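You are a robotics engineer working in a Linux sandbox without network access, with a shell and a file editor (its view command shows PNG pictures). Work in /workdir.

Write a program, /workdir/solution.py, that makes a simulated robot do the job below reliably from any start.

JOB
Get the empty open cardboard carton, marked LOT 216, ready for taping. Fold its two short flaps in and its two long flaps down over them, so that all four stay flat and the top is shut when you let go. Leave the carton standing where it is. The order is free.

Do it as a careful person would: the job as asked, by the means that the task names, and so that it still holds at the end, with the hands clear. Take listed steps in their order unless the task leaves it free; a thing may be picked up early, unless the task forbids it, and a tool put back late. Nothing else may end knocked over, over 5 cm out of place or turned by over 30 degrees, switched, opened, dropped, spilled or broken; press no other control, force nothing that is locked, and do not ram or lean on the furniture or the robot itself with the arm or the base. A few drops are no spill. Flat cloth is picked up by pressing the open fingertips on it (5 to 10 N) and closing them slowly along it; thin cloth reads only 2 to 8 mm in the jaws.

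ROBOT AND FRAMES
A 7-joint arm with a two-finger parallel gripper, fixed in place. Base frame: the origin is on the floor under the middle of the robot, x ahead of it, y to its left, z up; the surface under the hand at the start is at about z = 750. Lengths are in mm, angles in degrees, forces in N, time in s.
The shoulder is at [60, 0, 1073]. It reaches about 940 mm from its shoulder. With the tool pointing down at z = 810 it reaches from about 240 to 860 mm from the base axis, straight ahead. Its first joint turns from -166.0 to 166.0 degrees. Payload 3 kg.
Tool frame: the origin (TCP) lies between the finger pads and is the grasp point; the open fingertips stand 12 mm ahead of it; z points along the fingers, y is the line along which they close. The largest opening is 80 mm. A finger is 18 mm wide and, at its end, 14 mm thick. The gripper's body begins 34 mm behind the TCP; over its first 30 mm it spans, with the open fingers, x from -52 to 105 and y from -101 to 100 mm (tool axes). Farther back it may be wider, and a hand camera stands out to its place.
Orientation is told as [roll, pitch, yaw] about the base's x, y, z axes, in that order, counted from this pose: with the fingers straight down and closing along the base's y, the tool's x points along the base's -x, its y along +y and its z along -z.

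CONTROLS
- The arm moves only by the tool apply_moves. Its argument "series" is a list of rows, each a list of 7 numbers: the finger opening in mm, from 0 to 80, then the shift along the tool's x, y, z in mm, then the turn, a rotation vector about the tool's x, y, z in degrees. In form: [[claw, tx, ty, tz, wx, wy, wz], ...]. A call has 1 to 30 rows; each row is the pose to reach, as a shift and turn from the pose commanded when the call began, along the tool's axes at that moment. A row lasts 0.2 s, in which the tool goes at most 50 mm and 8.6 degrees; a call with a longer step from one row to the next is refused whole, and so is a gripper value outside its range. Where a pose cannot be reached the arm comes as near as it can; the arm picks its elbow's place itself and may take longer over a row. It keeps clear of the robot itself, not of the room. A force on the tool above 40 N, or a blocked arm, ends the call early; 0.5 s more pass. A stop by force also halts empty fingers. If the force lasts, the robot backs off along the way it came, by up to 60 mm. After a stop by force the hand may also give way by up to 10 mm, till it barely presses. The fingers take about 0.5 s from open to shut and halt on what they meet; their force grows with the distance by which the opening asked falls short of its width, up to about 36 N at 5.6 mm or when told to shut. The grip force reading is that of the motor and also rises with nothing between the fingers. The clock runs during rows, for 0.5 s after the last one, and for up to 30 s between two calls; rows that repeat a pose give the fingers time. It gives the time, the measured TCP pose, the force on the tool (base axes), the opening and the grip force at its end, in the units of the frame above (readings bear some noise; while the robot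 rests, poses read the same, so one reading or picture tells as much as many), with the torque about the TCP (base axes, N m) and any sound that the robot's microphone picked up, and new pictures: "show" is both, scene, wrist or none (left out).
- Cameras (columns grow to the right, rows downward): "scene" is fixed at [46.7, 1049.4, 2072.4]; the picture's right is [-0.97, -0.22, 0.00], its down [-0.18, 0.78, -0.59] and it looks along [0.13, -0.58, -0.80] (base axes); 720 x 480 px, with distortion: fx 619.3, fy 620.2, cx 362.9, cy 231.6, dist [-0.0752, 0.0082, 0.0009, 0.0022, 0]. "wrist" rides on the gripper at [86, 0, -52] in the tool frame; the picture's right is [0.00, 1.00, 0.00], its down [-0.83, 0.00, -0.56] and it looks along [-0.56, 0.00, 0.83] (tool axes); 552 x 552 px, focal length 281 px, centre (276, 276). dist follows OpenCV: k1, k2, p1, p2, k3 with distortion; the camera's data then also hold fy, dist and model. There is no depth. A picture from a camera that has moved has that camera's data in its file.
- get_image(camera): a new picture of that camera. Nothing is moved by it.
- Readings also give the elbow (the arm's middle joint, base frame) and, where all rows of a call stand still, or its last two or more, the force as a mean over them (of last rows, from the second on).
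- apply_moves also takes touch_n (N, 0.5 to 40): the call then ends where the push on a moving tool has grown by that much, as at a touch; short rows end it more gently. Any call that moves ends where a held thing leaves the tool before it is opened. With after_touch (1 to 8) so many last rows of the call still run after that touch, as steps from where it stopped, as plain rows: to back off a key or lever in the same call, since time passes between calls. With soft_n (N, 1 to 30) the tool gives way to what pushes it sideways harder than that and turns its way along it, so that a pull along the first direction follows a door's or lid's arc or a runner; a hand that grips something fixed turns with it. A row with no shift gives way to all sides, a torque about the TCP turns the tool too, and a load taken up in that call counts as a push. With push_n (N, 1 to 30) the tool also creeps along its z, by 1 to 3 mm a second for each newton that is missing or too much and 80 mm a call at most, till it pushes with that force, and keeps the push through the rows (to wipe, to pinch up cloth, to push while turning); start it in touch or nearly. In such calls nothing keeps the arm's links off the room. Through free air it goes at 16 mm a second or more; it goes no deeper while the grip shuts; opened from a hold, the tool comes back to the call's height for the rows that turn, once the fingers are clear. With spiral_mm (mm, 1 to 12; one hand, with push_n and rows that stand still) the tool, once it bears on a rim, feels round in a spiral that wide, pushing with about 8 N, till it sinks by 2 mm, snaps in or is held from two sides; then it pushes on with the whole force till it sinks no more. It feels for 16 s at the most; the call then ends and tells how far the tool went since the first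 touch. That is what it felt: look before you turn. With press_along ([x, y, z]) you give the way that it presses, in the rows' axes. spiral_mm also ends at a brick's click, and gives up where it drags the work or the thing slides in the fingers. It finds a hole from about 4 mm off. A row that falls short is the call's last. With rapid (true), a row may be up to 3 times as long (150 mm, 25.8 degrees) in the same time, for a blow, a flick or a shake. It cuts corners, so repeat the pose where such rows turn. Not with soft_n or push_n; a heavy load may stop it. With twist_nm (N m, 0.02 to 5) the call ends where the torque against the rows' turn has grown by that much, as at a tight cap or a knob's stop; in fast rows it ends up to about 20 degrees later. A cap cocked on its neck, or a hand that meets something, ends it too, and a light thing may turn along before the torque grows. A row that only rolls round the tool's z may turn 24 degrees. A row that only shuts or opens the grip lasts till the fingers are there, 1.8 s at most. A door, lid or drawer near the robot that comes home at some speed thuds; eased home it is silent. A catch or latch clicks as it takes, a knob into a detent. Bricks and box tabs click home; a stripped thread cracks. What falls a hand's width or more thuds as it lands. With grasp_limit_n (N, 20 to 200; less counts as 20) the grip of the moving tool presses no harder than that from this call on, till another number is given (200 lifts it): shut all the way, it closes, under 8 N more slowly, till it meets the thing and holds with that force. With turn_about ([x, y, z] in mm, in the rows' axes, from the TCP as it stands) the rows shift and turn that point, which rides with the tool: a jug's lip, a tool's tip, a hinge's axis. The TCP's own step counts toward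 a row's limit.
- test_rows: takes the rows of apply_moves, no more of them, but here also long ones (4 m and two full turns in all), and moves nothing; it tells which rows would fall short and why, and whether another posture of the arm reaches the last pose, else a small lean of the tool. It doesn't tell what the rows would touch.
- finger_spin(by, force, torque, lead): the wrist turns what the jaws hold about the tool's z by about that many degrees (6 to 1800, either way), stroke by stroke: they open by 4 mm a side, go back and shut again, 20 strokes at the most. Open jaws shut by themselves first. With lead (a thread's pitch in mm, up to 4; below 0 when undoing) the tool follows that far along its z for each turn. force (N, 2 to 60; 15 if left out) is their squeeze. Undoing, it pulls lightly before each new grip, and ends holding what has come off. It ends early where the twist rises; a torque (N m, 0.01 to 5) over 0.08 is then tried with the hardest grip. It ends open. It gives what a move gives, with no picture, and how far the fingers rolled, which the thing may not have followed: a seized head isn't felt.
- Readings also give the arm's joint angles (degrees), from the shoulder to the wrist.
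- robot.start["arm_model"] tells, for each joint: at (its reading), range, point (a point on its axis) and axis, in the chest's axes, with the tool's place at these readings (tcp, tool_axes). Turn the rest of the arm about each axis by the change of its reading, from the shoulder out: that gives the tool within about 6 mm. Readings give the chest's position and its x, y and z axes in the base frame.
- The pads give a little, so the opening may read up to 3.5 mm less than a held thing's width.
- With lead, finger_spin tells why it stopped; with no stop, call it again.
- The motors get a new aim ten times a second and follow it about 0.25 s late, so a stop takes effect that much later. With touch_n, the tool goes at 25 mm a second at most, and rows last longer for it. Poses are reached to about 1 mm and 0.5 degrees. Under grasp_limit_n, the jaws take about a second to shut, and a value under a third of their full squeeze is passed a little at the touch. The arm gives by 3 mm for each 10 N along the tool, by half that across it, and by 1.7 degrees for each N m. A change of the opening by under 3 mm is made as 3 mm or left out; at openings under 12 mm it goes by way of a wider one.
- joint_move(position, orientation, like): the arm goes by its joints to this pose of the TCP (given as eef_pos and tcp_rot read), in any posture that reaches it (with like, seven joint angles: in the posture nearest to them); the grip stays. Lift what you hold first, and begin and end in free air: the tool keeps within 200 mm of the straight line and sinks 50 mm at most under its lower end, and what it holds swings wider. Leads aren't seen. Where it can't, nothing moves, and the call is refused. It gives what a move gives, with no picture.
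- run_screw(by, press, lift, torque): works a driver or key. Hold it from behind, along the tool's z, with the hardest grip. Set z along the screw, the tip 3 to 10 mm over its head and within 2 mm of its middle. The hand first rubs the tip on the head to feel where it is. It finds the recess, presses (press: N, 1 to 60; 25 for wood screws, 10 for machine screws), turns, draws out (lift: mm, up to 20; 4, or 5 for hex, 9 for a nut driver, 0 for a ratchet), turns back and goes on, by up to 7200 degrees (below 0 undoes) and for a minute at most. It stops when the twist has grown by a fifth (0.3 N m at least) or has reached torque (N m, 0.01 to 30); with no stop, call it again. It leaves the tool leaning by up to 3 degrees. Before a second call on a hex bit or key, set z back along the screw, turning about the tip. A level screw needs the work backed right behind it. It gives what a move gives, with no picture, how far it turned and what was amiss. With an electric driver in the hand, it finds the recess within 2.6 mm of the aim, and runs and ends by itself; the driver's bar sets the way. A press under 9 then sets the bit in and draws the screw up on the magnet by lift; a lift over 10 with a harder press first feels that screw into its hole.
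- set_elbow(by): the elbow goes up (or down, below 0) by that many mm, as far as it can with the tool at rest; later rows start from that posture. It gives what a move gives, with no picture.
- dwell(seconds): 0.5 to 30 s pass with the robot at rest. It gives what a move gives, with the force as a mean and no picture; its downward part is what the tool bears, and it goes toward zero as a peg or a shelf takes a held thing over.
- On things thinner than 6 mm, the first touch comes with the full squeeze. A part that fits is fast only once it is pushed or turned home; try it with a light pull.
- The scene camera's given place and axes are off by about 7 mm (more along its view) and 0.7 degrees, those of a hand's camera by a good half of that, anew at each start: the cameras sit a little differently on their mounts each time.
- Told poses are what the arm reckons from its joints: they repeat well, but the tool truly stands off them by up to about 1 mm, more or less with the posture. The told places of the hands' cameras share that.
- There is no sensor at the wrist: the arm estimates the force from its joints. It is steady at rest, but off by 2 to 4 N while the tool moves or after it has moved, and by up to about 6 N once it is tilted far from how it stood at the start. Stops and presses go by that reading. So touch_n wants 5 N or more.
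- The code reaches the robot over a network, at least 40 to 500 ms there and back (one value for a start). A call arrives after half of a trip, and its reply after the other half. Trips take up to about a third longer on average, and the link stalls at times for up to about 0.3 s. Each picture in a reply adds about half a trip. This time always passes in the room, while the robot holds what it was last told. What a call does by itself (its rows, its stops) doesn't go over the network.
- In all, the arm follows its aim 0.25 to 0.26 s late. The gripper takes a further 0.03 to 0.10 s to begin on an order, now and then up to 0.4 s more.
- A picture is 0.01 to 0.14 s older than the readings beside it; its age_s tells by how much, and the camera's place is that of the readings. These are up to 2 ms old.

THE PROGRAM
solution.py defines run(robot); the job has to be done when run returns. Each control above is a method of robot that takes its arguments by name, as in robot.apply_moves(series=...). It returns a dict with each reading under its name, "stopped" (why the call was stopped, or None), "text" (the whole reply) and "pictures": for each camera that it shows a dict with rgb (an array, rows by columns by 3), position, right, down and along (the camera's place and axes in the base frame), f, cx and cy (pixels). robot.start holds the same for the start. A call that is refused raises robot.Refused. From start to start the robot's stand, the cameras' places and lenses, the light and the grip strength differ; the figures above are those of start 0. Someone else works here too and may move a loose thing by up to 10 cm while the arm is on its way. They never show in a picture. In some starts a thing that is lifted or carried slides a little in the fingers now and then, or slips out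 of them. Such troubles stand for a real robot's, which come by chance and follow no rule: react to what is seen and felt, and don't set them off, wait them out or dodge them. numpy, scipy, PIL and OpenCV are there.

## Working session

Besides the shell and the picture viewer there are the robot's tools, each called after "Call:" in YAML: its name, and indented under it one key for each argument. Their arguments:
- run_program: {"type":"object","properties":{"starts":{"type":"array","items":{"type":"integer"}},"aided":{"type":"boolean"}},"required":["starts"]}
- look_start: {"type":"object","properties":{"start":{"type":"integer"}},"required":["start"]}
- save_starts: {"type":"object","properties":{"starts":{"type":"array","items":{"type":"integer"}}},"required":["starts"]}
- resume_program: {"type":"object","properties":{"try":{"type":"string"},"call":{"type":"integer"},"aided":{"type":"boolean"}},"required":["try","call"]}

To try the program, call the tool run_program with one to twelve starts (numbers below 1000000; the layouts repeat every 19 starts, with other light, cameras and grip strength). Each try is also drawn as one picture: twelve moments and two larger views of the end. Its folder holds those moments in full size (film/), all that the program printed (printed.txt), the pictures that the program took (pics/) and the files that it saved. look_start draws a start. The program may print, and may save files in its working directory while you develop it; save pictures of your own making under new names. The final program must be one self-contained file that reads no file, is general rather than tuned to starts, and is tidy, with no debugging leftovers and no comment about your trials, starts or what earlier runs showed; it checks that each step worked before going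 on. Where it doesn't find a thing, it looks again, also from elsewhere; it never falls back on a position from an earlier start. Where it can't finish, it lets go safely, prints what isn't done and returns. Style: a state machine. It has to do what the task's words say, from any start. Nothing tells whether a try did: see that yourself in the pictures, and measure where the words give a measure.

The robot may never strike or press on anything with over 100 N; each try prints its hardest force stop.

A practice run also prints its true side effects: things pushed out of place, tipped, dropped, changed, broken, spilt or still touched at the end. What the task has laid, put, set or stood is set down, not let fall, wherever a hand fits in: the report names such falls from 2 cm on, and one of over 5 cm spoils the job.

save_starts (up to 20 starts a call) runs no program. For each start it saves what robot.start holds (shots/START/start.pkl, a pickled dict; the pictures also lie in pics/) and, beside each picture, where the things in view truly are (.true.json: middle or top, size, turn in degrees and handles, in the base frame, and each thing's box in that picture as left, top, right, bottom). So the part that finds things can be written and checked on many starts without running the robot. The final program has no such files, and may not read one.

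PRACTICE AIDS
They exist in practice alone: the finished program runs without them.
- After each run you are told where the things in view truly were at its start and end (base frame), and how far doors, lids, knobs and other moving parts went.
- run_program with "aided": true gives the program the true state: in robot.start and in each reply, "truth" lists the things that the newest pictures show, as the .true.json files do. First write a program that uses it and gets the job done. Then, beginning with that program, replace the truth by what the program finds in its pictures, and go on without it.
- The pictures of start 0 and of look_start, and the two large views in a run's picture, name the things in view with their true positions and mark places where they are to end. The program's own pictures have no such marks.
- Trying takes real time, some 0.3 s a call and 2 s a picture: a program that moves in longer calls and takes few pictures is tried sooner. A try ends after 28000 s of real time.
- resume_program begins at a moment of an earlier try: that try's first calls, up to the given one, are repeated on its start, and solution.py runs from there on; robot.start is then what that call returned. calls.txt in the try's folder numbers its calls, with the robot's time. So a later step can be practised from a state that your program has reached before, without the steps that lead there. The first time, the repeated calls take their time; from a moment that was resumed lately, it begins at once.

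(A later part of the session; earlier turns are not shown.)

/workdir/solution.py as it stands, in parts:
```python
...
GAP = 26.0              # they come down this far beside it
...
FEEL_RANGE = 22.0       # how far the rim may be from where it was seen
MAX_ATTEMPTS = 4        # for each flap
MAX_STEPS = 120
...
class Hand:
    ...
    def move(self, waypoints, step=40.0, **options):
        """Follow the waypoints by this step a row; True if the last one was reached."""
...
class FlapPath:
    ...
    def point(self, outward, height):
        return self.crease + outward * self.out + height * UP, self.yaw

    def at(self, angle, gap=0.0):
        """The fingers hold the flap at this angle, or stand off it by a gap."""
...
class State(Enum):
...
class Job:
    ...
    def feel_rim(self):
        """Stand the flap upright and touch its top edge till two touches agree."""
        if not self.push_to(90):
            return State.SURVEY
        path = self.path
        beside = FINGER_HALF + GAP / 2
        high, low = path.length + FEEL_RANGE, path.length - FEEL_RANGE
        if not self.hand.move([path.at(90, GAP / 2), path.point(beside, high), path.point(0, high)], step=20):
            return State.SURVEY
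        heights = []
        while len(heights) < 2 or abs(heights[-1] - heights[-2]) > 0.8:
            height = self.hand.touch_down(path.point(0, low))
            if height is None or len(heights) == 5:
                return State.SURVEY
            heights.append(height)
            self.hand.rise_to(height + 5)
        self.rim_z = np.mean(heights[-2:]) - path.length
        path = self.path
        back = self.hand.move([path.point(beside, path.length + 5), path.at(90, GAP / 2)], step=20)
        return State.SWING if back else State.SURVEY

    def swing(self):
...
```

Call:
run_program:
  starts: [26,27,28,29,30,31,32,33]

```text
start 26: the program ran to its end; ended at 211 s after 81 calls; force stops 0; side effects: none; picture: runs/009_start26/film.png
truly, at the start (base frame, mm): short carton flap middle [153.0, 583.0, 1044.0], turned to 120.1 degrees (shut 0.0, open 120.0); short carton flap middle [526.0, 209.0, 1044.0], turned to 120.1 degrees (shut 0.0, open 120.0); long carton flap middle [235.0, 291.0, 1049.0], turned to 120.1 degrees (shut 0.0, open 120.0); long carton flap middle [444.0, 501.0, 1049.0], turned to 120.1 degrees (shut 0.0, open 120.0)
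truly, at the end (base frame, mm): long carton flap middle [297.0, 354.0, 998.0], turned to -0.2 degrees (shut 0.0, open 120.0); long carton flap middle [381.0, 438.0, 998.0], turned to -0.2 degrees (shut 0.0, open 120.0)
truly, parts that move: short carton flap turns from 0 (shut) to 120 (open) degrees: 120.1 at the start, -0.9 to 120.2 on the way, -0.9 at the end; short carton flap turns from 0 (shut) to 120 (open) degrees: 120.1 at the start, -0.6 to 120.1 on the way, -0.6 at the end; long carton flap turns from 0 (shut) to 120 (open) degrees: 120.1 at the start, -0.2 to 120.6 on the way, -0.2 at the end; long carton flap turns from 0 (shut) to 120 (open) degrees: 120.1 at the start, -0.2 to 120.5 on the way, -0.2 at the end; tape hub turns from 0 (shut) to 360 (open) degrees: 0 at the start, 0 to 0 on the way, 0 at the end
one
find None -> SURVEY [351. 403. 995. -44.] [120. 120. 120. 120.] None None
survey None -> CHOOSE [335. 397. 998. -45.] [121. 121. 120. 120.] None None
   moved? False
   moved? False
approach 0 -> FEEL_RIM [335. 397. 998. -45.] [121. 121. 120. 120.] None None
feel_rim 0 -> SWING [335. 397. 998. -45.] [ 90. 121. 120. 120.] 994.850155354121 None
   moved? False
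swing 0 -> LAY_FLAT [335. 397. 998. -45.] [  8. 121. 120. 120.] 994.850155354121 None
lay_flat 0 -> SURVEY [335. 397. 998. -45.] [  0. 121. 120. 120.] 994.850155354121 None
survey 0 -> SURVEY [400. 431. 997. -51.] [  0. 121. 120. 120.] None None
survey 0 -> CHOOSE [401. 431. 999. -51.] [  0. 121. 121. 120.] None None
   moved? True
approach 1 -> SURVEY [401. 431. 999. -51.] [  0. 121. 121. 120.] None None
survey 1 -> SURVEY [ 335.  397. 1000.  -45.] [  0. 121. 121. 120.] None None
survey 1 -> CHOOSE [334. 397. 997. -45.] [  0. 121. 121. 120.] None None
   moved? False
   moved? False
approach 1 -> FEEL_RIM [334. 397. 997. -45.] [  0. 121. 121. 120.] None None
feel_rim 1 -> SWING [334. 397. 997. -45.] [  0.  90. 121. 120.] 994.8500913850357 None
   moved? False
swing 1 -> LAY_FLAT [334. 397. 997. -45.] [  0.   8. 121. 120.] 994.8500913850357 None
lay_flat 1 -> SURVEY [334. 397. 997. -45.] [  0.   0. 121. 120.] 994.8500913850357 None
survey 1 -> CHOOSE [335. 396. 997. -45.] [  0.   0. 121. 120.] 994.8500913850357 None
   moved? False
   moved? False
approach 2 -> SWING [335. 396. 997. -45.] [  0.   0. 121. 120.] 994.8500913850357 None
   moved? False
swing 2 -> LAY_FLAT [335. 396. 997. -45.] [  0.   0.   8. 120.] 994.8500913850357 None
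lay_flat 2 -> SURVEY [335. 396. 997. -45.] [  0.   0.   0. 120.] 994.8500913850357 stopped in row 13: the force on the tool changed by as much as was asked; the commanded pose now lies on the row's line, as far along as the tool got
survey 2 -> CHOOSE [335. 396. 999. -45.] [  0.   0.   0. 120.] 994.8500913850357 None
   moved? False
   moved? False
approach 3 -> SWING [335. 396. 999. -45.] [  0.   0.   0. 120.] 994.8500913850357 None
   moved? False
swing 3 -> LAY_FLAT [335. 396. 999. -45.] [0. 0. 0. 8.] 994.8500913850357 None
lay_flat 3 -> SURVEY [335. 396. 999. -45.] [0. 0. 0. 0.] 994.8500913850357 stopped in row 12: the force on the tool changed by as much as was asked; the commanded pose now lies on the row's line, as far along as the tool got
survey 3 -> CHOOSE [334. 396. 999. -45.] [0. 0. 0. 2.] 994.8500913850357 None
The carton is shut: all four flaps lie flat.

start 27: the program ran to its end; ended at 201 s after 75 calls; force stops 0; side effects: none; picture: runs/009_start27/film.png
truly, at the start (base frame, mm): short carton flap middle [188.0, 618.0, 1044.0], turned to 120.1 degrees (shut 0.0, open 120.0); short carton flap middle [562.0, 244.0, 1044.0], turned to 120.1 degrees (shut 0.0, open 120.0); long carton flap middle [270.0, 327.0, 1049.0], turned to 120.1 degrees (shut 0.0, open 120.0); long carton flap middle [480.0, 536.0, 1049.0], turned to 120.1 degrees (shut 0.0, open 120.0); empty carton middle [375.0, 431.0, 874.0], turned -45.0 degrees
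truly, at the end (base frame, mm): long carton flap middle [333.0, 389.0, 998.0], turned to -0.2 degrees (shut 0.0, open 120.0); long carton flap middle [417.0, 473.0, 998.0], turned to -0.2 degrees (shut 0.0, open 120.0)
truly, parts that move: short carton flap turns from 0 (shut) to 120 (open) degrees: 120.1 at the start, -0.8 to 120.2 on the way, -0.8 at the end; short carton flap turns from 0 (shut) to 120 (open) degrees: 120.1 at the start, -0.6 to 120.1 on the way, -0.6 at the end; long carton flap turns from 0 (shut) to 120 (open) degrees: 120.1 at the start, -0.2 to 120.6 on the way, -0.2 at the end; long carton flap turns from 0 (shut) to 120 (open) degrees: 120.1 at the start, -0.2 to 120.4 on the way, -0.2 at the end; short carton flap turns from 0 (shut) to 120 (open) degrees: -0.5 at the start, -0.7 to -0.5 on the way, -0.7 at the end
[285. 462. 991. -35.] [120. 120. 120. 120.] None None
survey None -> CHOOSE [ 293.  457. 1001.  -35.] [120. 120. 120. 120.] None None
approach 0 -> FEEL_RIM [ 293.  457. 1001.  -35.] [120. 120. 120. 120.] None None
feel_rim 0 -> SURVEY [ 293.  457. 1001.  -35.] [ 90. 120. 120. 120.] None None
survey 0 -> SURVEY [ 375.  428. 1001.  -45.] [ 90. 120. 120. 120.] None None
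survey 0 -> CHOOSE [ 375.  428. 1001.  -45.] [120. 120. 120. 121.] None None
   moved? False
   moved? False
approach 0 -> FEEL_RIM [ 375.  428. 1001.  -45.] [120. 120. 120. 121.] None None
feel_rim 0 -> SWING [ 375.  428. 1001.  -45.] [ 90. 120. 120. 121.] 995.2500274155468 None
   moved? False
swing 0 -> LAY_FLAT [ 375.  428. 1001.  -45.] [  8. 120. 120. 121.] 995.2500274155468 None
lay_flat 0 -> SURVEY [ 375.  428. 1001.  -45.] [  0. 120. 120. 121.] 995.2500274155468 None
survey 0 -> CHOOSE [ 375.  429. 1001.  -45.] [ -1. 120. 121. 121.] 995.2500274155468 None
   moved? False
   moved? False
approach 1 -> SWING [ 375.  429. 1001.  -45.] [ -1. 120. 121. 121.] 995.2500274155468 None
   moved? False
swing 1 -> LAY_FLAT [ 375.  429. 1001.  -45.] [ -1.   8. 121. 121.] 995.2500274155468 None
lay_flat 1 -> SURVEY [ 375.  429. 1001.  -45.] [ -1.   0. 121. 121.] 995.2500274155468 None
survey 1 -> CHOOSE [ 375.  428. 1000.  -45.] [ -2.  -2. 121. 121.] 995.2500274155468 None
   moved? False
   moved? False
approach 2 -> SWING [ 375.  428. 1000.  -45.] [ -2.  -2. 121. 121.] 995.2500274155468 None
   moved? False
swing 2 -> LAY_FLAT [ 375.  428. 1000.  -45.] [ -2.  -2.   8. 121.] 995.2500274155468 None
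lay_flat 2 -> SURVEY [ 375.  428. 1000.  -45.] [ -2.  -2.   0. 121.] 995.2500274155468 stopped in row 13: the force on the tool changed by as much as was asked; the commanded pose now lies on the row's line, as far along as the tool got
survey 2 -> CHOOSE [ 375.  428. 1002.  -45.] [ -2.  -2.   0. 122.] 995.2500274155468 None
   moved? False
   moved? False
approach 3 -> SWING [ 375.  428. 1002.  -45.] [ -2.  -2.   0. 122.] 995.2500274155468 None
   moved? False
swing 3 -> LAY_FLAT [ 375.  428. 1002.  -45.] [-2. -2.  0.  8.] 995.2500274155468 None
lay_flat 3 -> SURVEY [ 375.  428. 1002.  -45.] [-2. -2.  0.  0.] 995.2500274155468 stopped in row 13: the force on the tool changed by as much as was asked; the commanded pose now lies on the row's line, as far along as the tool got
survey 3 -> CHOOSE [ 375.  427. 1002.  -45.] [-2. -2.  1.  0.] 995.2500274155468 None
The carton is shut: all four flaps lie flat.

start 28: the program ran to its end; ended at 180 s after 76 calls; force stops 0; side effects: none; picture: runs/009_start28/film.png
truly, at the start (base frame, mm): short carton flap middle [188.0, 618.0, 1044.0], turned to 120.1 degrees (shut 0.0, open 120.0); short carton flap middle [562.0, 244.0, 1044.0], turned to 120.1 degrees (shut 0.0, open 120.0); long carton flap middle [270.0, 327.0, 1049.0], turned to 120.1 degrees (shut 0.0, open 120.0); long carton flap middle [480.0, 536.0, 1049.0], turned to 120.1 degrees (shut 0.0, open 120.0)
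truly, at the end (base frame, mm): long carton flap middle [333.0, 389.0, 998.0], turned to -0.2 degrees (shut 0.0, open 120.0); long carton flap middle [417.0, 473.0, 998.0], turned to -0.2 degrees (shut 0.0, open 120.0)
truly, parts that move: short carton flap turns from 0 (shut) to 120 (open) degrees: 120.1 at the start, -0.4 to 120.2 on the way, -0.4 at the end; short carton flap turns from 0 (shut) to 120 (open) degrees: 120.1 at the start, -0.8 to 120.1 on the way, -0.8 at the end; long carton flap turns from 0 (shut) to 120 (open) degrees: 120.1 at the start, -0.2 to 120.6 on the way, -0.2 at the end; long carton flap turns from 0 (shut) to 120 (open) degrees: 120.1 at the start, -0.2 to 120.4 on the way, -0.2 at the end; pressure roller turns from 0 (shut) to 360 (open) degrees: 0 at the start, 0 to 0 on the way, 0 at the end

find None -> SURVEY [ 368.  436. 1001.  -45.] [120. 120. 120. 120.] None None
survey None -> CHOOSE [373. 431. 997. -45.] [120. 120. 121. 120.] None None
   moved? False
   moved? False
approach 0 -> FEEL_RIM [373. 431. 997. -45.] [120. 120. 121. 120.] None None
feel_rim 0 -> SWING [373. 431. 997. -45.] [ 90. 120. 121. 120.] 995.2002650158352 None
   moved? False
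swing 0 -> LAY_FLAT [373. 431. 997. -45.] [  8. 120. 121. 120.] 995.2002650158352 None
lay_flat 0 -> SURVEY [373. 431. 997. -45.] [  0. 120. 121. 120.] 995.2002650158352 None
survey 0 -> CHOOSE [372. 431. 997. -45.] [  0. 120. 121. 120.] 995.2002650158352 None
   moved? False
   moved? False
approach 1 -> SWING [372. 431. 997. -45.] [  0. 120. 121. 120.] 995.2002650158352 None
   moved? False
swing 1 -> LAY_FLAT [372. 431. 997. -45.] [  0.   8. 121. 120.] 995.2002650158352 None
lay_flat 1 -> SURVEY [372. 431. 997. -45.] [  0.   0. 121. 120.] 995.2002650158352 None
survey 1 -> CHOOSE [372. 432. 997. -45.] [  0.  -1. 122. 121.] 995.2002650158352 None
   moved? False
   moved? False
approach 2 -> SWING [372. 432. 997. -45.] [  0.  -1. 122. 121.] 995.2002650158352 None
   moved? False
swing 2 -> LAY_FLAT [372. 432. 997. -45.] [  0.  -1.   8. 121.] 995.2002650158352 None
lay_flat 2 -> SURVEY [372. 432. 997. -45.] [  0.  -1.   0. 121.] 995.2002650158352 stopped in row 13: the force on the tool changed by as much as was asked; the commanded pose now lies on the row's line, as far along as the tool got
survey 2 -> SURVEY [339. 489. 998. -43.] [  0.  -1.   0. 121.] 995.2002650158352 None
survey 2 -> CHOOSE [339. 490. 996. -43.] [  0.  -1.   0. 121.] 995.2002650158352 None
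   moved? True
approach 3 -> SURVEY [339. 490. 996. -43.] [  0.  -1.   0. 121.] 995.2002650158352 None
survey 3 -> SURVEY [373. 431. 996. -45.] [  0.  -1.   0. 121.] 995.2002650158352 None
survey 3 -> CHOOSE [374. 430. 997. -45.] [  0.  -1.   0. 121.] 995.2002650158352 None
   moved? False
   moved? False
approach 3 -> SWING [374. 430. 997. -45.] [  0.  -1.   0. 121.] 995.2002650158352 None
   moved? False
swing 3 -> LAY_FLAT [374. 430. 997. -45.] [ 0. -1.  0.  8.] 995.2002650158352 None
lay_flat 3 -> SURVEY [374. 430. 997. -45.] [ 0. -1.  0.  0.] 995.2002650158352 stopped in row 12: the force on the tool changed by as much as was asked; the commanded pose now lies on the row's line, as far along as the tool got
survey 3 -> CHOOSE [373. 431. 998. -45.] [ 0. -1.  0.  2.] 995.2002650158352 None
The carton is shut: all four flaps lie flat.

start 29: the program ran to its end; ended at 182 s after 79 calls; force stops 0; side effects: none; picture: runs/009_start29/film.png
truly, at the start (base frame, mm): short carton flap middle [188.0, 618.0, 1044.0], turned to 120.1 degrees (shut 0.0, open 120.0); short carton flap middle [562.0, 244.0, 1044.0], turned to 120.1 degrees (shut 0.0, open 120.0); long carton flap middle [270.0, 327.0, 1049.0], turned to 120.1 degrees (shut 0.0, open 120.0); long carton flap middle [480.0, 536.0, 1049.0], turned to 120.1 degrees (shut 0.0, open 120.0); empty carton middle [375.0, 431.0, 874.0], turned -45.0 degrees
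truly, at the end (base frame, mm): long carton flap middle [332.0, 389.0, 998.0], turned to -0.2 degrees (shut 0.0, open 120.0); long carton flap middle [417.0, 473.0, 998.0], turned to -0.2 degrees (shut 0.0, open 120.0)
truly, parts that move: short carton flap turns from 0 (shut) to 120 (open) degrees: 120.1 at the start, -0.3 to 120.3 on the way, -0.3 at the end; short carton flap turns from 0 (shut) to 120 (open) degrees: 120.1 at the start, -0.4 to 120.1 on the way, -0.4 at the end; long carton flap turns from 0 (shut) to 120 (open) degrees: 120.1 at the start, -0.2 to 120.6 on the way, -0.2 at the end; long carton flap turns from 0 (shut) to 120 (open) degrees: 120.1 at the start, 120.1 to 120.1 on the way, 120.1 at the end; long carton flap turns from 0 (shut) to 120 (open) degrees: 120.1 at the start, -0.2 to 120.5 on the way, -0.2 at the end
20. 120. 120. 120.] None None
survey None -> CHOOSE [398. 369. 990. -37.] [120. 120. 122. 121.] None None
approach 0 -> FEEL_RIM [398. 369. 990. -37.] [120. 120. 122. 121.] None None
feel_rim 0 -> SWING [398. 369. 990. -37.] [ 90. 120. 122. 121.] 980.9501188004017 None
   moved? True
swing 0 -> SURVEY [398. 369. 990. -37.] [ 60. 120. 122. 121.] 980.9501188004017 None
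survey 0 -> SURVEY [378. 432. 990. -45.] [ 60. 120. 122. 121.] None None
survey 0 -> CHOOSE [379. 432. 991. -45.] [ 94. 121. 122. 121.] None None
   moved? False
   moved? False
approach 0 -> FEEL_RIM [379. 432. 991. -45.] [ 94. 121. 122. 121.] None None
feel_rim 0 -> SWING [379. 432. 991. -45.] [ 90. 121. 122. 121.] 995.2502284614479 None
   moved? False
swing 0 -> LAY_FLAT [379. 432. 991. -45.] [  8. 121. 122. 121.] 995.2502284614479 None
lay_flat 0 -> SURVEY [379. 432. 991. -45.] [  0. 121. 122. 121.] 995.2502284614479 None
survey 0 -> CHOOSE [379. 432. 990. -45.] [ -1. 121. 122. 121.] 995.2502284614479 None
   moved? False
   moved? False
approach 1 -> SWING [379. 432. 990. -45.] [ -1. 121. 122. 121.] 995.2502284614479 None
   moved? False
swing 1 -> LAY_FLAT [379. 432. 990. -45.] [ -1.   8. 122. 121.] 995.2502284614479 None
lay_flat 1 -> SURVEY [379. 432. 990. -45.] [ -1.   0. 122. 121.] 995.2502284614479 None
survey 1 -> CHOOSE [379. 431. 990. -45.] [ -2.  -2. 122. 121.] 995.2502284614479 None
   moved? False
   moved? False
approach 2 -> SWING [379. 431. 990. -45.] [ -2.  -2. 122. 121.] 995.2502284614479 None
   moved? False
swing 2 -> LAY_FLAT [379. 431. 990. -45.] [ -2.  -2.   8. 121.] 995.2502284614479 None
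lay_flat 2 -> SURVEY [379. 431. 990. -45.] [ -2.  -2.   0. 121.] 995.2502284614479 stopped in row 11: the force on the tool changed by as much as was asked; the commanded pose now lies on the row's line, as far along as the tool got
survey 2 -> CHOOSE [378. 431. 992. -45.] [ -2.  -2.   0. 121.] 995.2502284614479 None
   moved? False
   moved? False
approach 3 -> SWING [378. 431. 992. -45.] [ -2.  -2.   0. 121.] 995.2502284614479 None
   moved? False
swing 3 -> LAY_FLAT [378. 431. 992. -45.] [-2. -2.  0.  8.] 995.2502284614479 None
lay_flat 3 -> SURVEY [378. 431. 992. -45.] [-2. -2.  0.  0.] 995.2502284614479 stopped in row 13: the force on the tool changed by as much as was asked; the commanded pose now lies on the row's line, as far along as the tool got
survey 3 -> CHOOSE [378. 431. 992. -45.] [-2. -2.  0.  2.] 995.2502284614479 None
The carton is shut: all four flaps lie flat.

start 30: the program ran to its end; ended at 176 s after 77 calls; force stops 0; side effects: none; picture: runs/009_start30/film.png
truly, at the start (base frame, mm): short carton flap middle [188.0, 618.0, 1044.0], turned to 120.1 degrees (shut 0.0, open 120.0); short carton flap middle [562.0, 245.0, 1044.0], turned to 120.1 degrees (shut 0.0, open 120.0); long carton flap middle [270.0, 327.0, 1049.0], turned to 120.1 degrees (shut 0.0, open 120.0); long carton flap middle [479.0, 536.0, 1049.0], turned to 120.1 degrees (shut 0.0, open 120.0)
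truly, at the end (base frame, mm): long carton flap middle [333.0, 390.0, 998.0], turned to -0.2 degrees (shut 0.0, open 120.0); long carton flap middle [417.0, 474.0, 998.0], turned to -0.2 degrees (shut 0.0, open 120.0)
truly, parts that move: short carton flap turns from 0 (shut) to 120 (open) degrees: 120.1 at the start, -0.6 to 120.2 on the way, -0.6 at the end; short carton flap turns from 0 (shut) to 120 (open) degrees: 120.1 at the start, -0.4 to 120.1 on the way, -0.4 at the end; long carton flap turns from 0 (shut) to 120 (open) degrees: 120.1 at the start, -0.2 to 120.6 on the way, -0.2 at the end; long carton flap turns from 0 (shut) to 120 (open) degrees: 120.1 at the start, -0.2 to 120.5 on the way, -0.2 at the end; pressure roller turns from 0 (shut) to 360 (open) degrees: 0 at the start, 0 to 0 on the way, 0 at the end; tape hub turns from 0 (shut) to 360 (open) degrees: 0 at the start, 0 to 0 on the way, 0 at the end; tape brake turns from 0 (shut) to 7 (open) degrees: -0 at the start, -0 to -0 on the way, -0 at the end
0.] None None
survey None -> CHOOSE [323. 396. 998. -34.] [119. 120. 121. 121.] None None
   moved? False
approach 0 -> FEEL_RIM [323. 396. 998. -34.] [119. 120. 121. 121.] None None
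feel_rim 0 -> SWING [323. 396. 998. -34.] [ 90. 120. 121. 121.] 993.4000913850357 None
   moved? True
swing 0 -> SURVEY [323. 396. 998. -34.] [ 60. 120. 121. 121.] 993.4000913850357 None
survey 0 -> SURVEY [376. 424. 998. -45.] [ 60. 120. 121. 121.] None None
survey 0 -> CHOOSE [375. 424. 999. -45.] [ 48. 121. 120. 121.] None None
   moved? False
   moved? False
approach 1 -> FEEL_RIM [375. 424. 999. -45.] [ 48. 121. 120. 121.] None None
feel_rim 1 -> SWING [375. 424. 999. -45.] [ 48.  90. 120. 121.] 994.9001188005689 None
   moved? False
swing 1 -> LAY_FLAT [375. 424. 999. -45.] [ 48.   8. 120. 121.] 994.9001188005689 None
lay_flat 1 -> SURVEY [375. 424. 999. -45.] [ 48.   0. 120. 121.] 994.9001188005689 None
survey 1 -> CHOOSE [375. 424. 998. -45.] [ 48.  -1. 120. 121.] 994.9001188005689 None
   moved? False
   moved? False
approach 0 -> SWING [375. 424. 998. -45.] [ 48.  -1. 120. 121.] 994.9001188005689 None
   moved? False
swing 0 -> LAY_FLAT [375. 424. 998. -45.] [  8.  -1. 120. 121.] 994.9001188005689 None
lay_flat 0 -> SURVEY [375. 424. 998. -45.] [  0.  -1. 120. 121.] 994.9001188005689 None
survey 0 -> CHOOSE [375. 425. 997. -45.] [  2.  -2. 120. 121.] 994.9001188005689 None
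   moved? False
   moved? False
approach 2 -> SWING [375. 425. 997. -45.] [  2.  -2. 120. 121.] 994.9001188005689 None
   moved? False
swing 2 -> LAY_FLAT [375. 425. 997. -45.] [  2.  -2.   8. 121.] 994.9001188005689 None
lay_flat 2 -> SURVEY [375. 425. 997. -45.] [  2.  -2.   0. 121.] 994.9001188005689 stopped in row 13: the force on the tool changed by as much as was asked; the commanded pose now lies on the row's line, as far along as the tool got
survey 2 -> CHOOSE [374. 425. 998. -45.] [  2.  -2.   1. 121.] 994.9001188005689 None
   moved? False
   moved? False
approach 3 -> SWING [374. 425. 998. -45.] [  2.  -2.   1. 121.] 994.9001188005689 None
   moved? False
swing 3 -> LAY_FLAT [374. 425. 998. -45.] [ 2. -2.  1.  8.] 994.9001188005689 None
lay_flat 3 -> SURVEY [374. 425. 998. -45.] [ 2. -2.  1.  0.] 994.9001188005689 stopped in row 12: the force on the tool changed by as much as was asked; the commanded pose now lies on the row's line, as far along as the tool got
survey 3 -> CHOOSE [374. 424. 998. -45.] [ 2. -2.  1.  2.] 994.9001188005689 None
The carton is shut: all four flaps lie flat.

start 31: the program ran to its end; ended at 168 s after 71 calls; force stops 0; side effects: none; picture: runs/009_start31/film.png
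truly, at the start (base frame, mm): short carton flap middle [188.0, 618.0, 1044.0], turned to 120.1 degrees (shut 0.0, open 120.0); short carton flap middle [562.0, 244.0, 1044.0], turned to 120.1 degrees (shut 0.0, open 120.0); long carton flap middle [270.0, 327.0, 1049.0], turned to 120.1 degrees (shut 0.0, open 120.0); long carton flap middle [480.0, 536.0, 1049.0], turned to 120.1 degrees (shut 0.0, open 120.0)
truly, at the end (base frame, mm): long carton flap middle [333.0, 389.0, 998.0], turned to -0.2 degrees (shut 0.0, open 120.0); long carton flap middle [417.0, 473.0, 998.0], turned to -0.2 degrees (shut 0.0, open 120.0)
truly, parts that move: short carton flap turns from 0 (shut) to 120 (open) degrees: 120.1 at the start, -0.7 to 120.2 on the way, -0.7 at the end; short carton flap turns from 0 (shut) to 120 (open) degrees: 120.1 at the start, -0.7 to 120.1 on the way, -0.7 at the end; long carton flap turns from 0 (shut) to 120 (open) degrees: 120.1 at the start, -0.2 to 120.6 on the way, -0.2 at the end; long carton flap turns from 0 (shut) to 120 (open) degrees: 120.1 at the start, -0.2 to 120.4 on the way, -0.2 at the end; pressure roller turns from 0 (shut) to 360 (open) degrees: 0 at the start, 0 to 0 on the way, 0 at the end; tape hub turns from 0 (shut) to 360 (open) degrees: 0 at the start, 0 to 0 on the way, 0 at the end; tape brake turns from 0 (shut) to 7 (open) degrees: -0 at the start, -0 to -0 on the way, -0 at the end

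find None -> SURVEY [ 370.  429. 1000.  -45.] [120. 120. 120. 120.] None None
survey None -> CHOOSE [378. 426. 993. -45.] [120. 120. 121. 120.] None None
   moved? False
   moved? False
approach 0 -> FEEL_RIM [378. 426. 993. -45.] [120. 120. 121. 120.] None None
feel_rim 0 -> SWING [378. 426. 993. -45.] [ 90. 120. 121. 120.] 994.6500913850357 None
   moved? False
swing 0 -> LAY_FLAT [378. 426. 993. -45.] [  8. 120. 121. 120.] 994.6500913850357 None
lay_flat 0 -> SURVEY [378. 426. 993. -45.] [  0. 120. 121. 120.] 994.6500913850357 None
survey 0 -> CHOOSE [378. 426. 993. -45.] [ -1. 120. 121. 120.] 994.6500913850357 None
   moved? False
   moved? False
approach 1 -> SWING [378. 426. 993. -45.] [ -1. 120. 121. 120.] 994.6500913850357 None
   moved? False
swing 1 -> LAY_FLAT [378. 426. 993. -45.] [ -1.   8. 121. 120.] 994.6500913850357 None
lay_flat 1 -> SURVEY [378. 426. 993. -45.] [ -1.   0. 121. 120.] 994.6500913850357 None
survey 1 -> CHOOSE [378. 426. 993. -45.] [ -1.   0. 121. 121.] 994.6500913850357 None
   moved? False
   moved? False
approach 2 -> SWING [378. 426. 993. -45.] [ -1.   0. 121. 121.] 994.6500913850357 None
   moved? False
swing 2 -> LAY_FLAT [378. 426. 993. -45.] [ -1.   0.   8. 121.] 994.6500913850357 None
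lay_flat 2 -> SURVEY [378. 426. 993. -45.] [ -1.   0.   0. 121.] 994.6500913850357 stopped in row 13: the force on the tool changed by as much as was asked; the commanded pose now lies on the row's line, as far along as the tool got
survey 2 -> SURVEY [297. 417. 993. -54.] [ -1.   0.   0. 121.] 994.6500913850357 None
survey 2 -> CHOOSE [296. 416. 993. -54.] [ -1.   0.   0. 121.] 994.6500913850357 None
   moved? True
approach 3 -> SURVEY [296. 416. 993. -54.] [ -1.   0.   0. 121.] 994.6500913850357 None
survey 3 -> SURVEY [378. 426. 993. -45.] [ -1.   0.   0. 121.] 994.6500913850357 None
survey 3 -> CHOOSE [379. 427. 993. -45.] [ -1.   0.   0. 121.] 994.6500913850357 None
   moved? False
   moved? False
approach 3 -> SWING [379. 427. 993. -45.] [ -1.   0.   0. 121.] 994.6500913850357 None
   moved? False
swing 3 -> LAY_FLAT [379. 427. 993. -45.] [-1.  0.  0.  8.] 994.6500913850357 None
lay_flat 3 -> SURVEY [379. 427. 993. -45.] [-1.  0.  0.  0.] 994.6500913850357 stopped in row 12: the force on the tool changed by as much as was asked; the commanded pose now lies on the row's line, as far along as the tool got
survey 3 -> CHOOSE [378. 426. 993. -45.] [-1.  0.  0.  2.] 994.6500913850357 None
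The carton is shut: all four flaps lie flat.

start 32: the program ran to its end; ended at 175 s after 70 calls; force stops 0; side effects: none; picture: runs/009_start32/film.png
truly, at the start (base frame, mm): short carton flap middle [188.0, 618.0, 1044.0], turned to 120.1 degrees (shut 0.0, open 120.0); short carton flap middle [562.0, 244.0, 1044.0], turned to 120.1 degrees (shut 0.0, open 120.0); long carton flap middle [270.0, 327.0, 1049.0], turned to 120.1 degrees (shut 0.0, open 120.0); long carton flap middle [480.0, 536.0, 1049.0], turned to 120.1 degrees (shut 0.0, open 120.0)
truly, at the end (base frame, mm): long carton flap middle [333.0, 389.0, 998.0], turned to -0.2 degrees (shut 0.0, open 120.0); long carton flap middle [417.0, 473.0, 998.0], turned to -0.2 degrees (shut 0.0, open 120.0)
truly, parts that move: short carton flap turns from 0 (shut) to 120 (open) degrees: 120.1 at the start, -0.8 to 120.3 on the way, -0.8 at the end; short carton flap turns from 0 (shut) to 120 (open) degrees: 120.1 at the start, -1.1 to 120.1 on the way, -1.1 at the end; long carton flap turns from 0 (shut) to 120 (open) degrees: 120.1 at the start, -0.2 to 120.6 on the way, -0.2 at the end; long carton flap turns from 0 (shut) to 120 (open) degrees: 120.1 at the start, -0.2 to 120.4 on the way, -0.2 at the end
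SCENARIO flap 0 checks missed 0 blank 0 T [-52. -18.   0.] yaw -4 <class '__main__.Refused'>
find None -> SURVEY [307. 418. 993. -48.] [120. 120. 120. 120.] None None
survey None -> CHOOSE [321. 410. 997. -49.] [120. 120. 121. 120.] None None
   moved? True
approach 0 -> SURVEY [321. 410. 997. -49.] [120. 120. 121. 120.] None None
survey 0 -> SURVEY [373. 431. 997. -45.] [120. 120. 121. 120.] None None
survey 0 -> CHOOSE [373. 431. 997. -45.] [120. 120. 121. 120.] None None
   moved? False
   moved? False
approach 0 -> FEEL_RIM [373. 431. 997. -45.] [120. 120. 121. 120.] None None
feel_rim 0 -> SWING [373. 431. 997. -45.] [ 90. 120. 121. 120.] 995.3500182770404 None
   moved? False
swing 0 -> LAY_FLAT [373. 431. 997. -45.] [  8. 120. 121. 120.] 995.3500182770404 None
lay_flat 0 -> SURVEY [373. 431. 997. -45.] [  0. 120. 121. 120.] 995.3500182770404 None
survey 0 -> CHOOSE [373. 431. 997. -45.] [ -1. 120. 121. 121.] 995.3500182770404 None
   moved? False
   moved? False
approach 1 -> SWING [373. 431. 997. -45.] [ -1. 120. 121. 121.] 995.3500182770404 None
   moved? False
swing 1 -> LAY_FLAT [373. 431. 997. -45.] [ -1.   8. 121. 121.] 995.3500182770404 None
lay_flat 1 -> SURVEY [373. 431. 997. -45.] [ -1.   0. 121. 121.] 995.3500182770404 None
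survey 1 -> CHOOSE [373. 431. 997. -45.] [ -2.  -1. 121. 121.] 995.3500182770404 None
   moved? False
   moved? False
approach 2 -> SWING [373. 431. 997. -45.] [ -2.  -1. 121. 121.] 995.3500182770404 None
   moved? False
swing 2 -> LAY_FLAT [373. 431. 997. -45.] [ -2.  -1.   8. 121.] 995.3500182770404 None
lay_flat 2 -> SURVEY [373. 431. 997. -45.] [ -2.  -1.   0. 121.] 995.3500182770404 stopped in row 13: the force on the tool changed by as much as was asked; the commanded pose now lies on the row's line, as far along as the tool got
survey 2 -> CHOOSE [373. 431. 998. -45.] [ -2.  -1.   0. 121.] 995.3500182770404 None
   moved? False
   moved? False
approach 3 -> SWING [373. 431. 998. -45.] [ -2.  -1.   0. 121.] 995.3500182770404 None
   moved? False
swing 3 -> LAY_FLAT [373. 431. 998. -45.] [-2. -1.  0.  8.] 995.3500182770404 None
lay_flat 3 -> SURVEY [373. 431. 998. -45.] [-2. -1.  0.  0.] 995.3500182770404 stopped in row 12: the force on the tool changed by as much as was asked; the commanded pose now lies on the row's line, as far along as the tool got
survey 3 -> CHOOSE [373. 431. 998. -45.] [-2. -1.  0.  2.] 995.3500182770404 None
The carton is shut: all four flaps lie flat.

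start 33: the program ran to its end; ended at 177 s after 71 calls; force stops 0; side effects: none; picture: runs/009_start33/film.png
truly, at the start (base frame, mm): short carton flap middle [188.0, 618.0, 1044.0], turned to 120.1 degrees (shut 0.0, open 120.0); short carton flap middle [562.0, 244.0, 1044.0], turned to 120.1 degrees (shut 0.0, open 120.0); long carton flap middle [270.0, 327.0, 1049.0], turned to 120.1 degrees (shut 0.0, open 120.0); long carton flap middle [480.0, 536.0, 1049.0], turned to 120.1 degrees (shut 0.0, open 120.0)
truly, at the end (base frame, mm): long carton flap middle [333.0, 389.0, 998.0], turned to -0.2 degrees (shut 0.0, open 120.0); long carton flap middle [417.0, 473.0, 998.0], turned to -0.2 degrees (shut 0.0, open 120.0)
truly, parts that move: short carton flap turns from 0 (shut) to 120 (open) degrees: 120.1 at the start, -0.5 to 120.2 on the way, -0.5 at the end; short carton flap turns from 0 (shut) to 120 (open) degrees: 120.1 at the start, -0.7 to 120.1 on the way, -0.7 at the end; long carton flap turns from 0 (shut) to 120 (open) degrees: 120.1 at the start, -0.2 to 120.6 on the way, -0.2 at the end; long carton flap turns from 0 (shut) to 120 (open) degrees: 120.1 at the start, -0.2 to 120.5 on the way, -0.2 at the end; pressure roller turns from 0 (shut) to 360 (open) degrees: 0 at the start, 0 to 0 on the way, 0 at the end; tape hub turns from 0 (shut) to 360 (open) degrees: 0 at the start, 0 to 0 on the way, 0 at the end; tape brake turns from 0 (shut) to 7 (open) degrees: -0 at the start, -0 to -0 on the way, -0 at the end; short carton flap turns from 0 (shut) to 120 (open) degrees: -0.7 at the start, -0.7 to -0.7 on the way, -0.7 at the end
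2 T [31. 16.  0.] yaw 3 <class '__main__.Refused'>
find None -> LOOK_ELSEWHERE None [120. 120. 120. 120.] None None
look_elsewhere None -> FIND None [120. 120. 120. 120.] None None
find None -> SURVEY [403. 457. 985. -41.] [120. 120. 120. 120.] None None
survey None -> CHOOSE [ 408.  450. 1001.  -42.] [120. 120. 120. 120.] None None
approach 0 -> FEEL_RIM [ 408.  450. 1001.  -42.] [120. 120. 120. 120.] None None
feel_rim 0 -> SWING [ 408.  450. 1001.  -42.] [ 90. 120. 120. 120.] 994.9001279390334 None
   moved? False
swing 0 -> LAY_FLAT [ 408.  450. 1001.  -42.] [  8. 120. 120. 120.] 994.9001279390334 None
lay_flat 0 -> SURVEY [ 408.  450. 1001.  -42.] [  0. 120. 120. 120.] 994.9001279390334 None
survey 0 -> SURVEY [ 378.  432. 1001.  -45.] [  0. 120. 120. 120.] None None
survey 0 -> CHOOSE [ 378.  432. 1001.  -45.] [  0. 120. 120. 121.] None None
   moved? False
   moved? False
approach 1 -> FEEL_RIM [ 378.  432. 1001.  -45.] [  0. 120. 120. 121.] None None
feel_rim 1 -> SWING [ 378.  432. 1001.  -45.] [  0.  90. 120. 121.] 994.9001096619372 None
   moved? False
swing 1 -> LAY_FLAT [ 378.  432. 1001.  -45.] [  0.   8. 120. 121.] 994.9001096619372 None
lay_flat 1 -> SURVEY [ 378.  432. 1001.  -45.] [  0.   0. 120. 121.] 994.9001096619372 None
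survey 1 -> CHOOSE [ 379.  432. 1001.  -45.] [  0.  -1. 120. 121.] 994.9001096619372 None
   moved? False
   moved? False
approach 2 -> SWING [ 379.  432. 1001.  -45.] [  0.  -1. 120. 121.] 994.9001096619372 None
   moved? False
swing 2 -> LAY_FLAT [ 379.  432. 1001.  -45.] [  0.  -1.   8. 121.] 994.9001096619372 None
lay_flat 2 -> SURVEY [ 379.  432. 1001.  -45.] [  0.  -1.   0. 121.] 994.9001096619372 stopped in row 13: the force on the tool changed by as much as was asked; the commanded pose now lies on the row's line, as far along as the tool got
survey 2 -> CHOOSE [ 379.  432. 1001.  -45.] [  0.  -1.   1. 121.] 994.9001096619372 None
   moved? False
   moved? False
approach 3 -> SWING [ 379.  432. 1001.  -45.] [  0.  -1.   1. 121.] 994.9001096619372 None
   moved? False
swing 3 -> LAY_FLAT [ 379.  432. 1001.  -45.] [ 0. -1.  1.  8.] 994.9001096619372 None
lay_flat 3 -> SURVEY [ 379.  432. 1001.  -45.] [ 0. -1.  1.  0.] 994.9001096619372 stopped in row 12: the force on the tool changed by as much as was asked; the commanded pose now lies on the row's line, as far along as the tool got
survey 3 -> CHOOSE [ 378.  432. 1002.  -45.] [ 0. -1.  0.  1.] 994.9001096619372 None
The carton is shut: all four flaps lie flat.
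```

```bash
cd /workdir && cp dev/sol_v2.py solution.py && python - <<'EOF'
s=open('solution.py').read()
def rep(a,b):
    global s
    assert s.count(a)==1,(s.count(a),a)
    s=s.replace(a,b)
rep('''        self.rim_z = np.mean(heights[-2:]) - path.length
        path = self.path
        back = self.hand.move([path.point(beside, path.length + 5), path.at(90, GAP / 2)], step=20)
        return State.SWING if back else State.SURVEY
''','''        self.rim_z = np.mean(heights[-2:]) - path.length
        return State.SURVEY
''')
rep('''        """Stand the flap upright and touch its top edge till two touches agree."""''',
    '''        """Stand a short flap upright and touch its top edge till two touches agree."""''')
rep("MAX_ATTEMPTS = 4        # for each flap","MAX_ATTEMPTS = 6        # approaches to each flap")
open('solution.py','w').write(s)
EOF
cp solution.py dev/sol_v3.py; grep -n "print\|open(\|truth" solution.py; python -c "import ast;ast.parse(open('solution.py').read())"; md5sum solution.py
```

```text
399:            print("The carton is shut: all four flaps lie flat.")
436:            print("The hand could not be lifted clear.")
439:        print(f"Not done: {self.trouble}. Not flat: {left or 'none, but not confirmed'}.")
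5857373cc5ef6378988537dc82954c5a  solution.py
```

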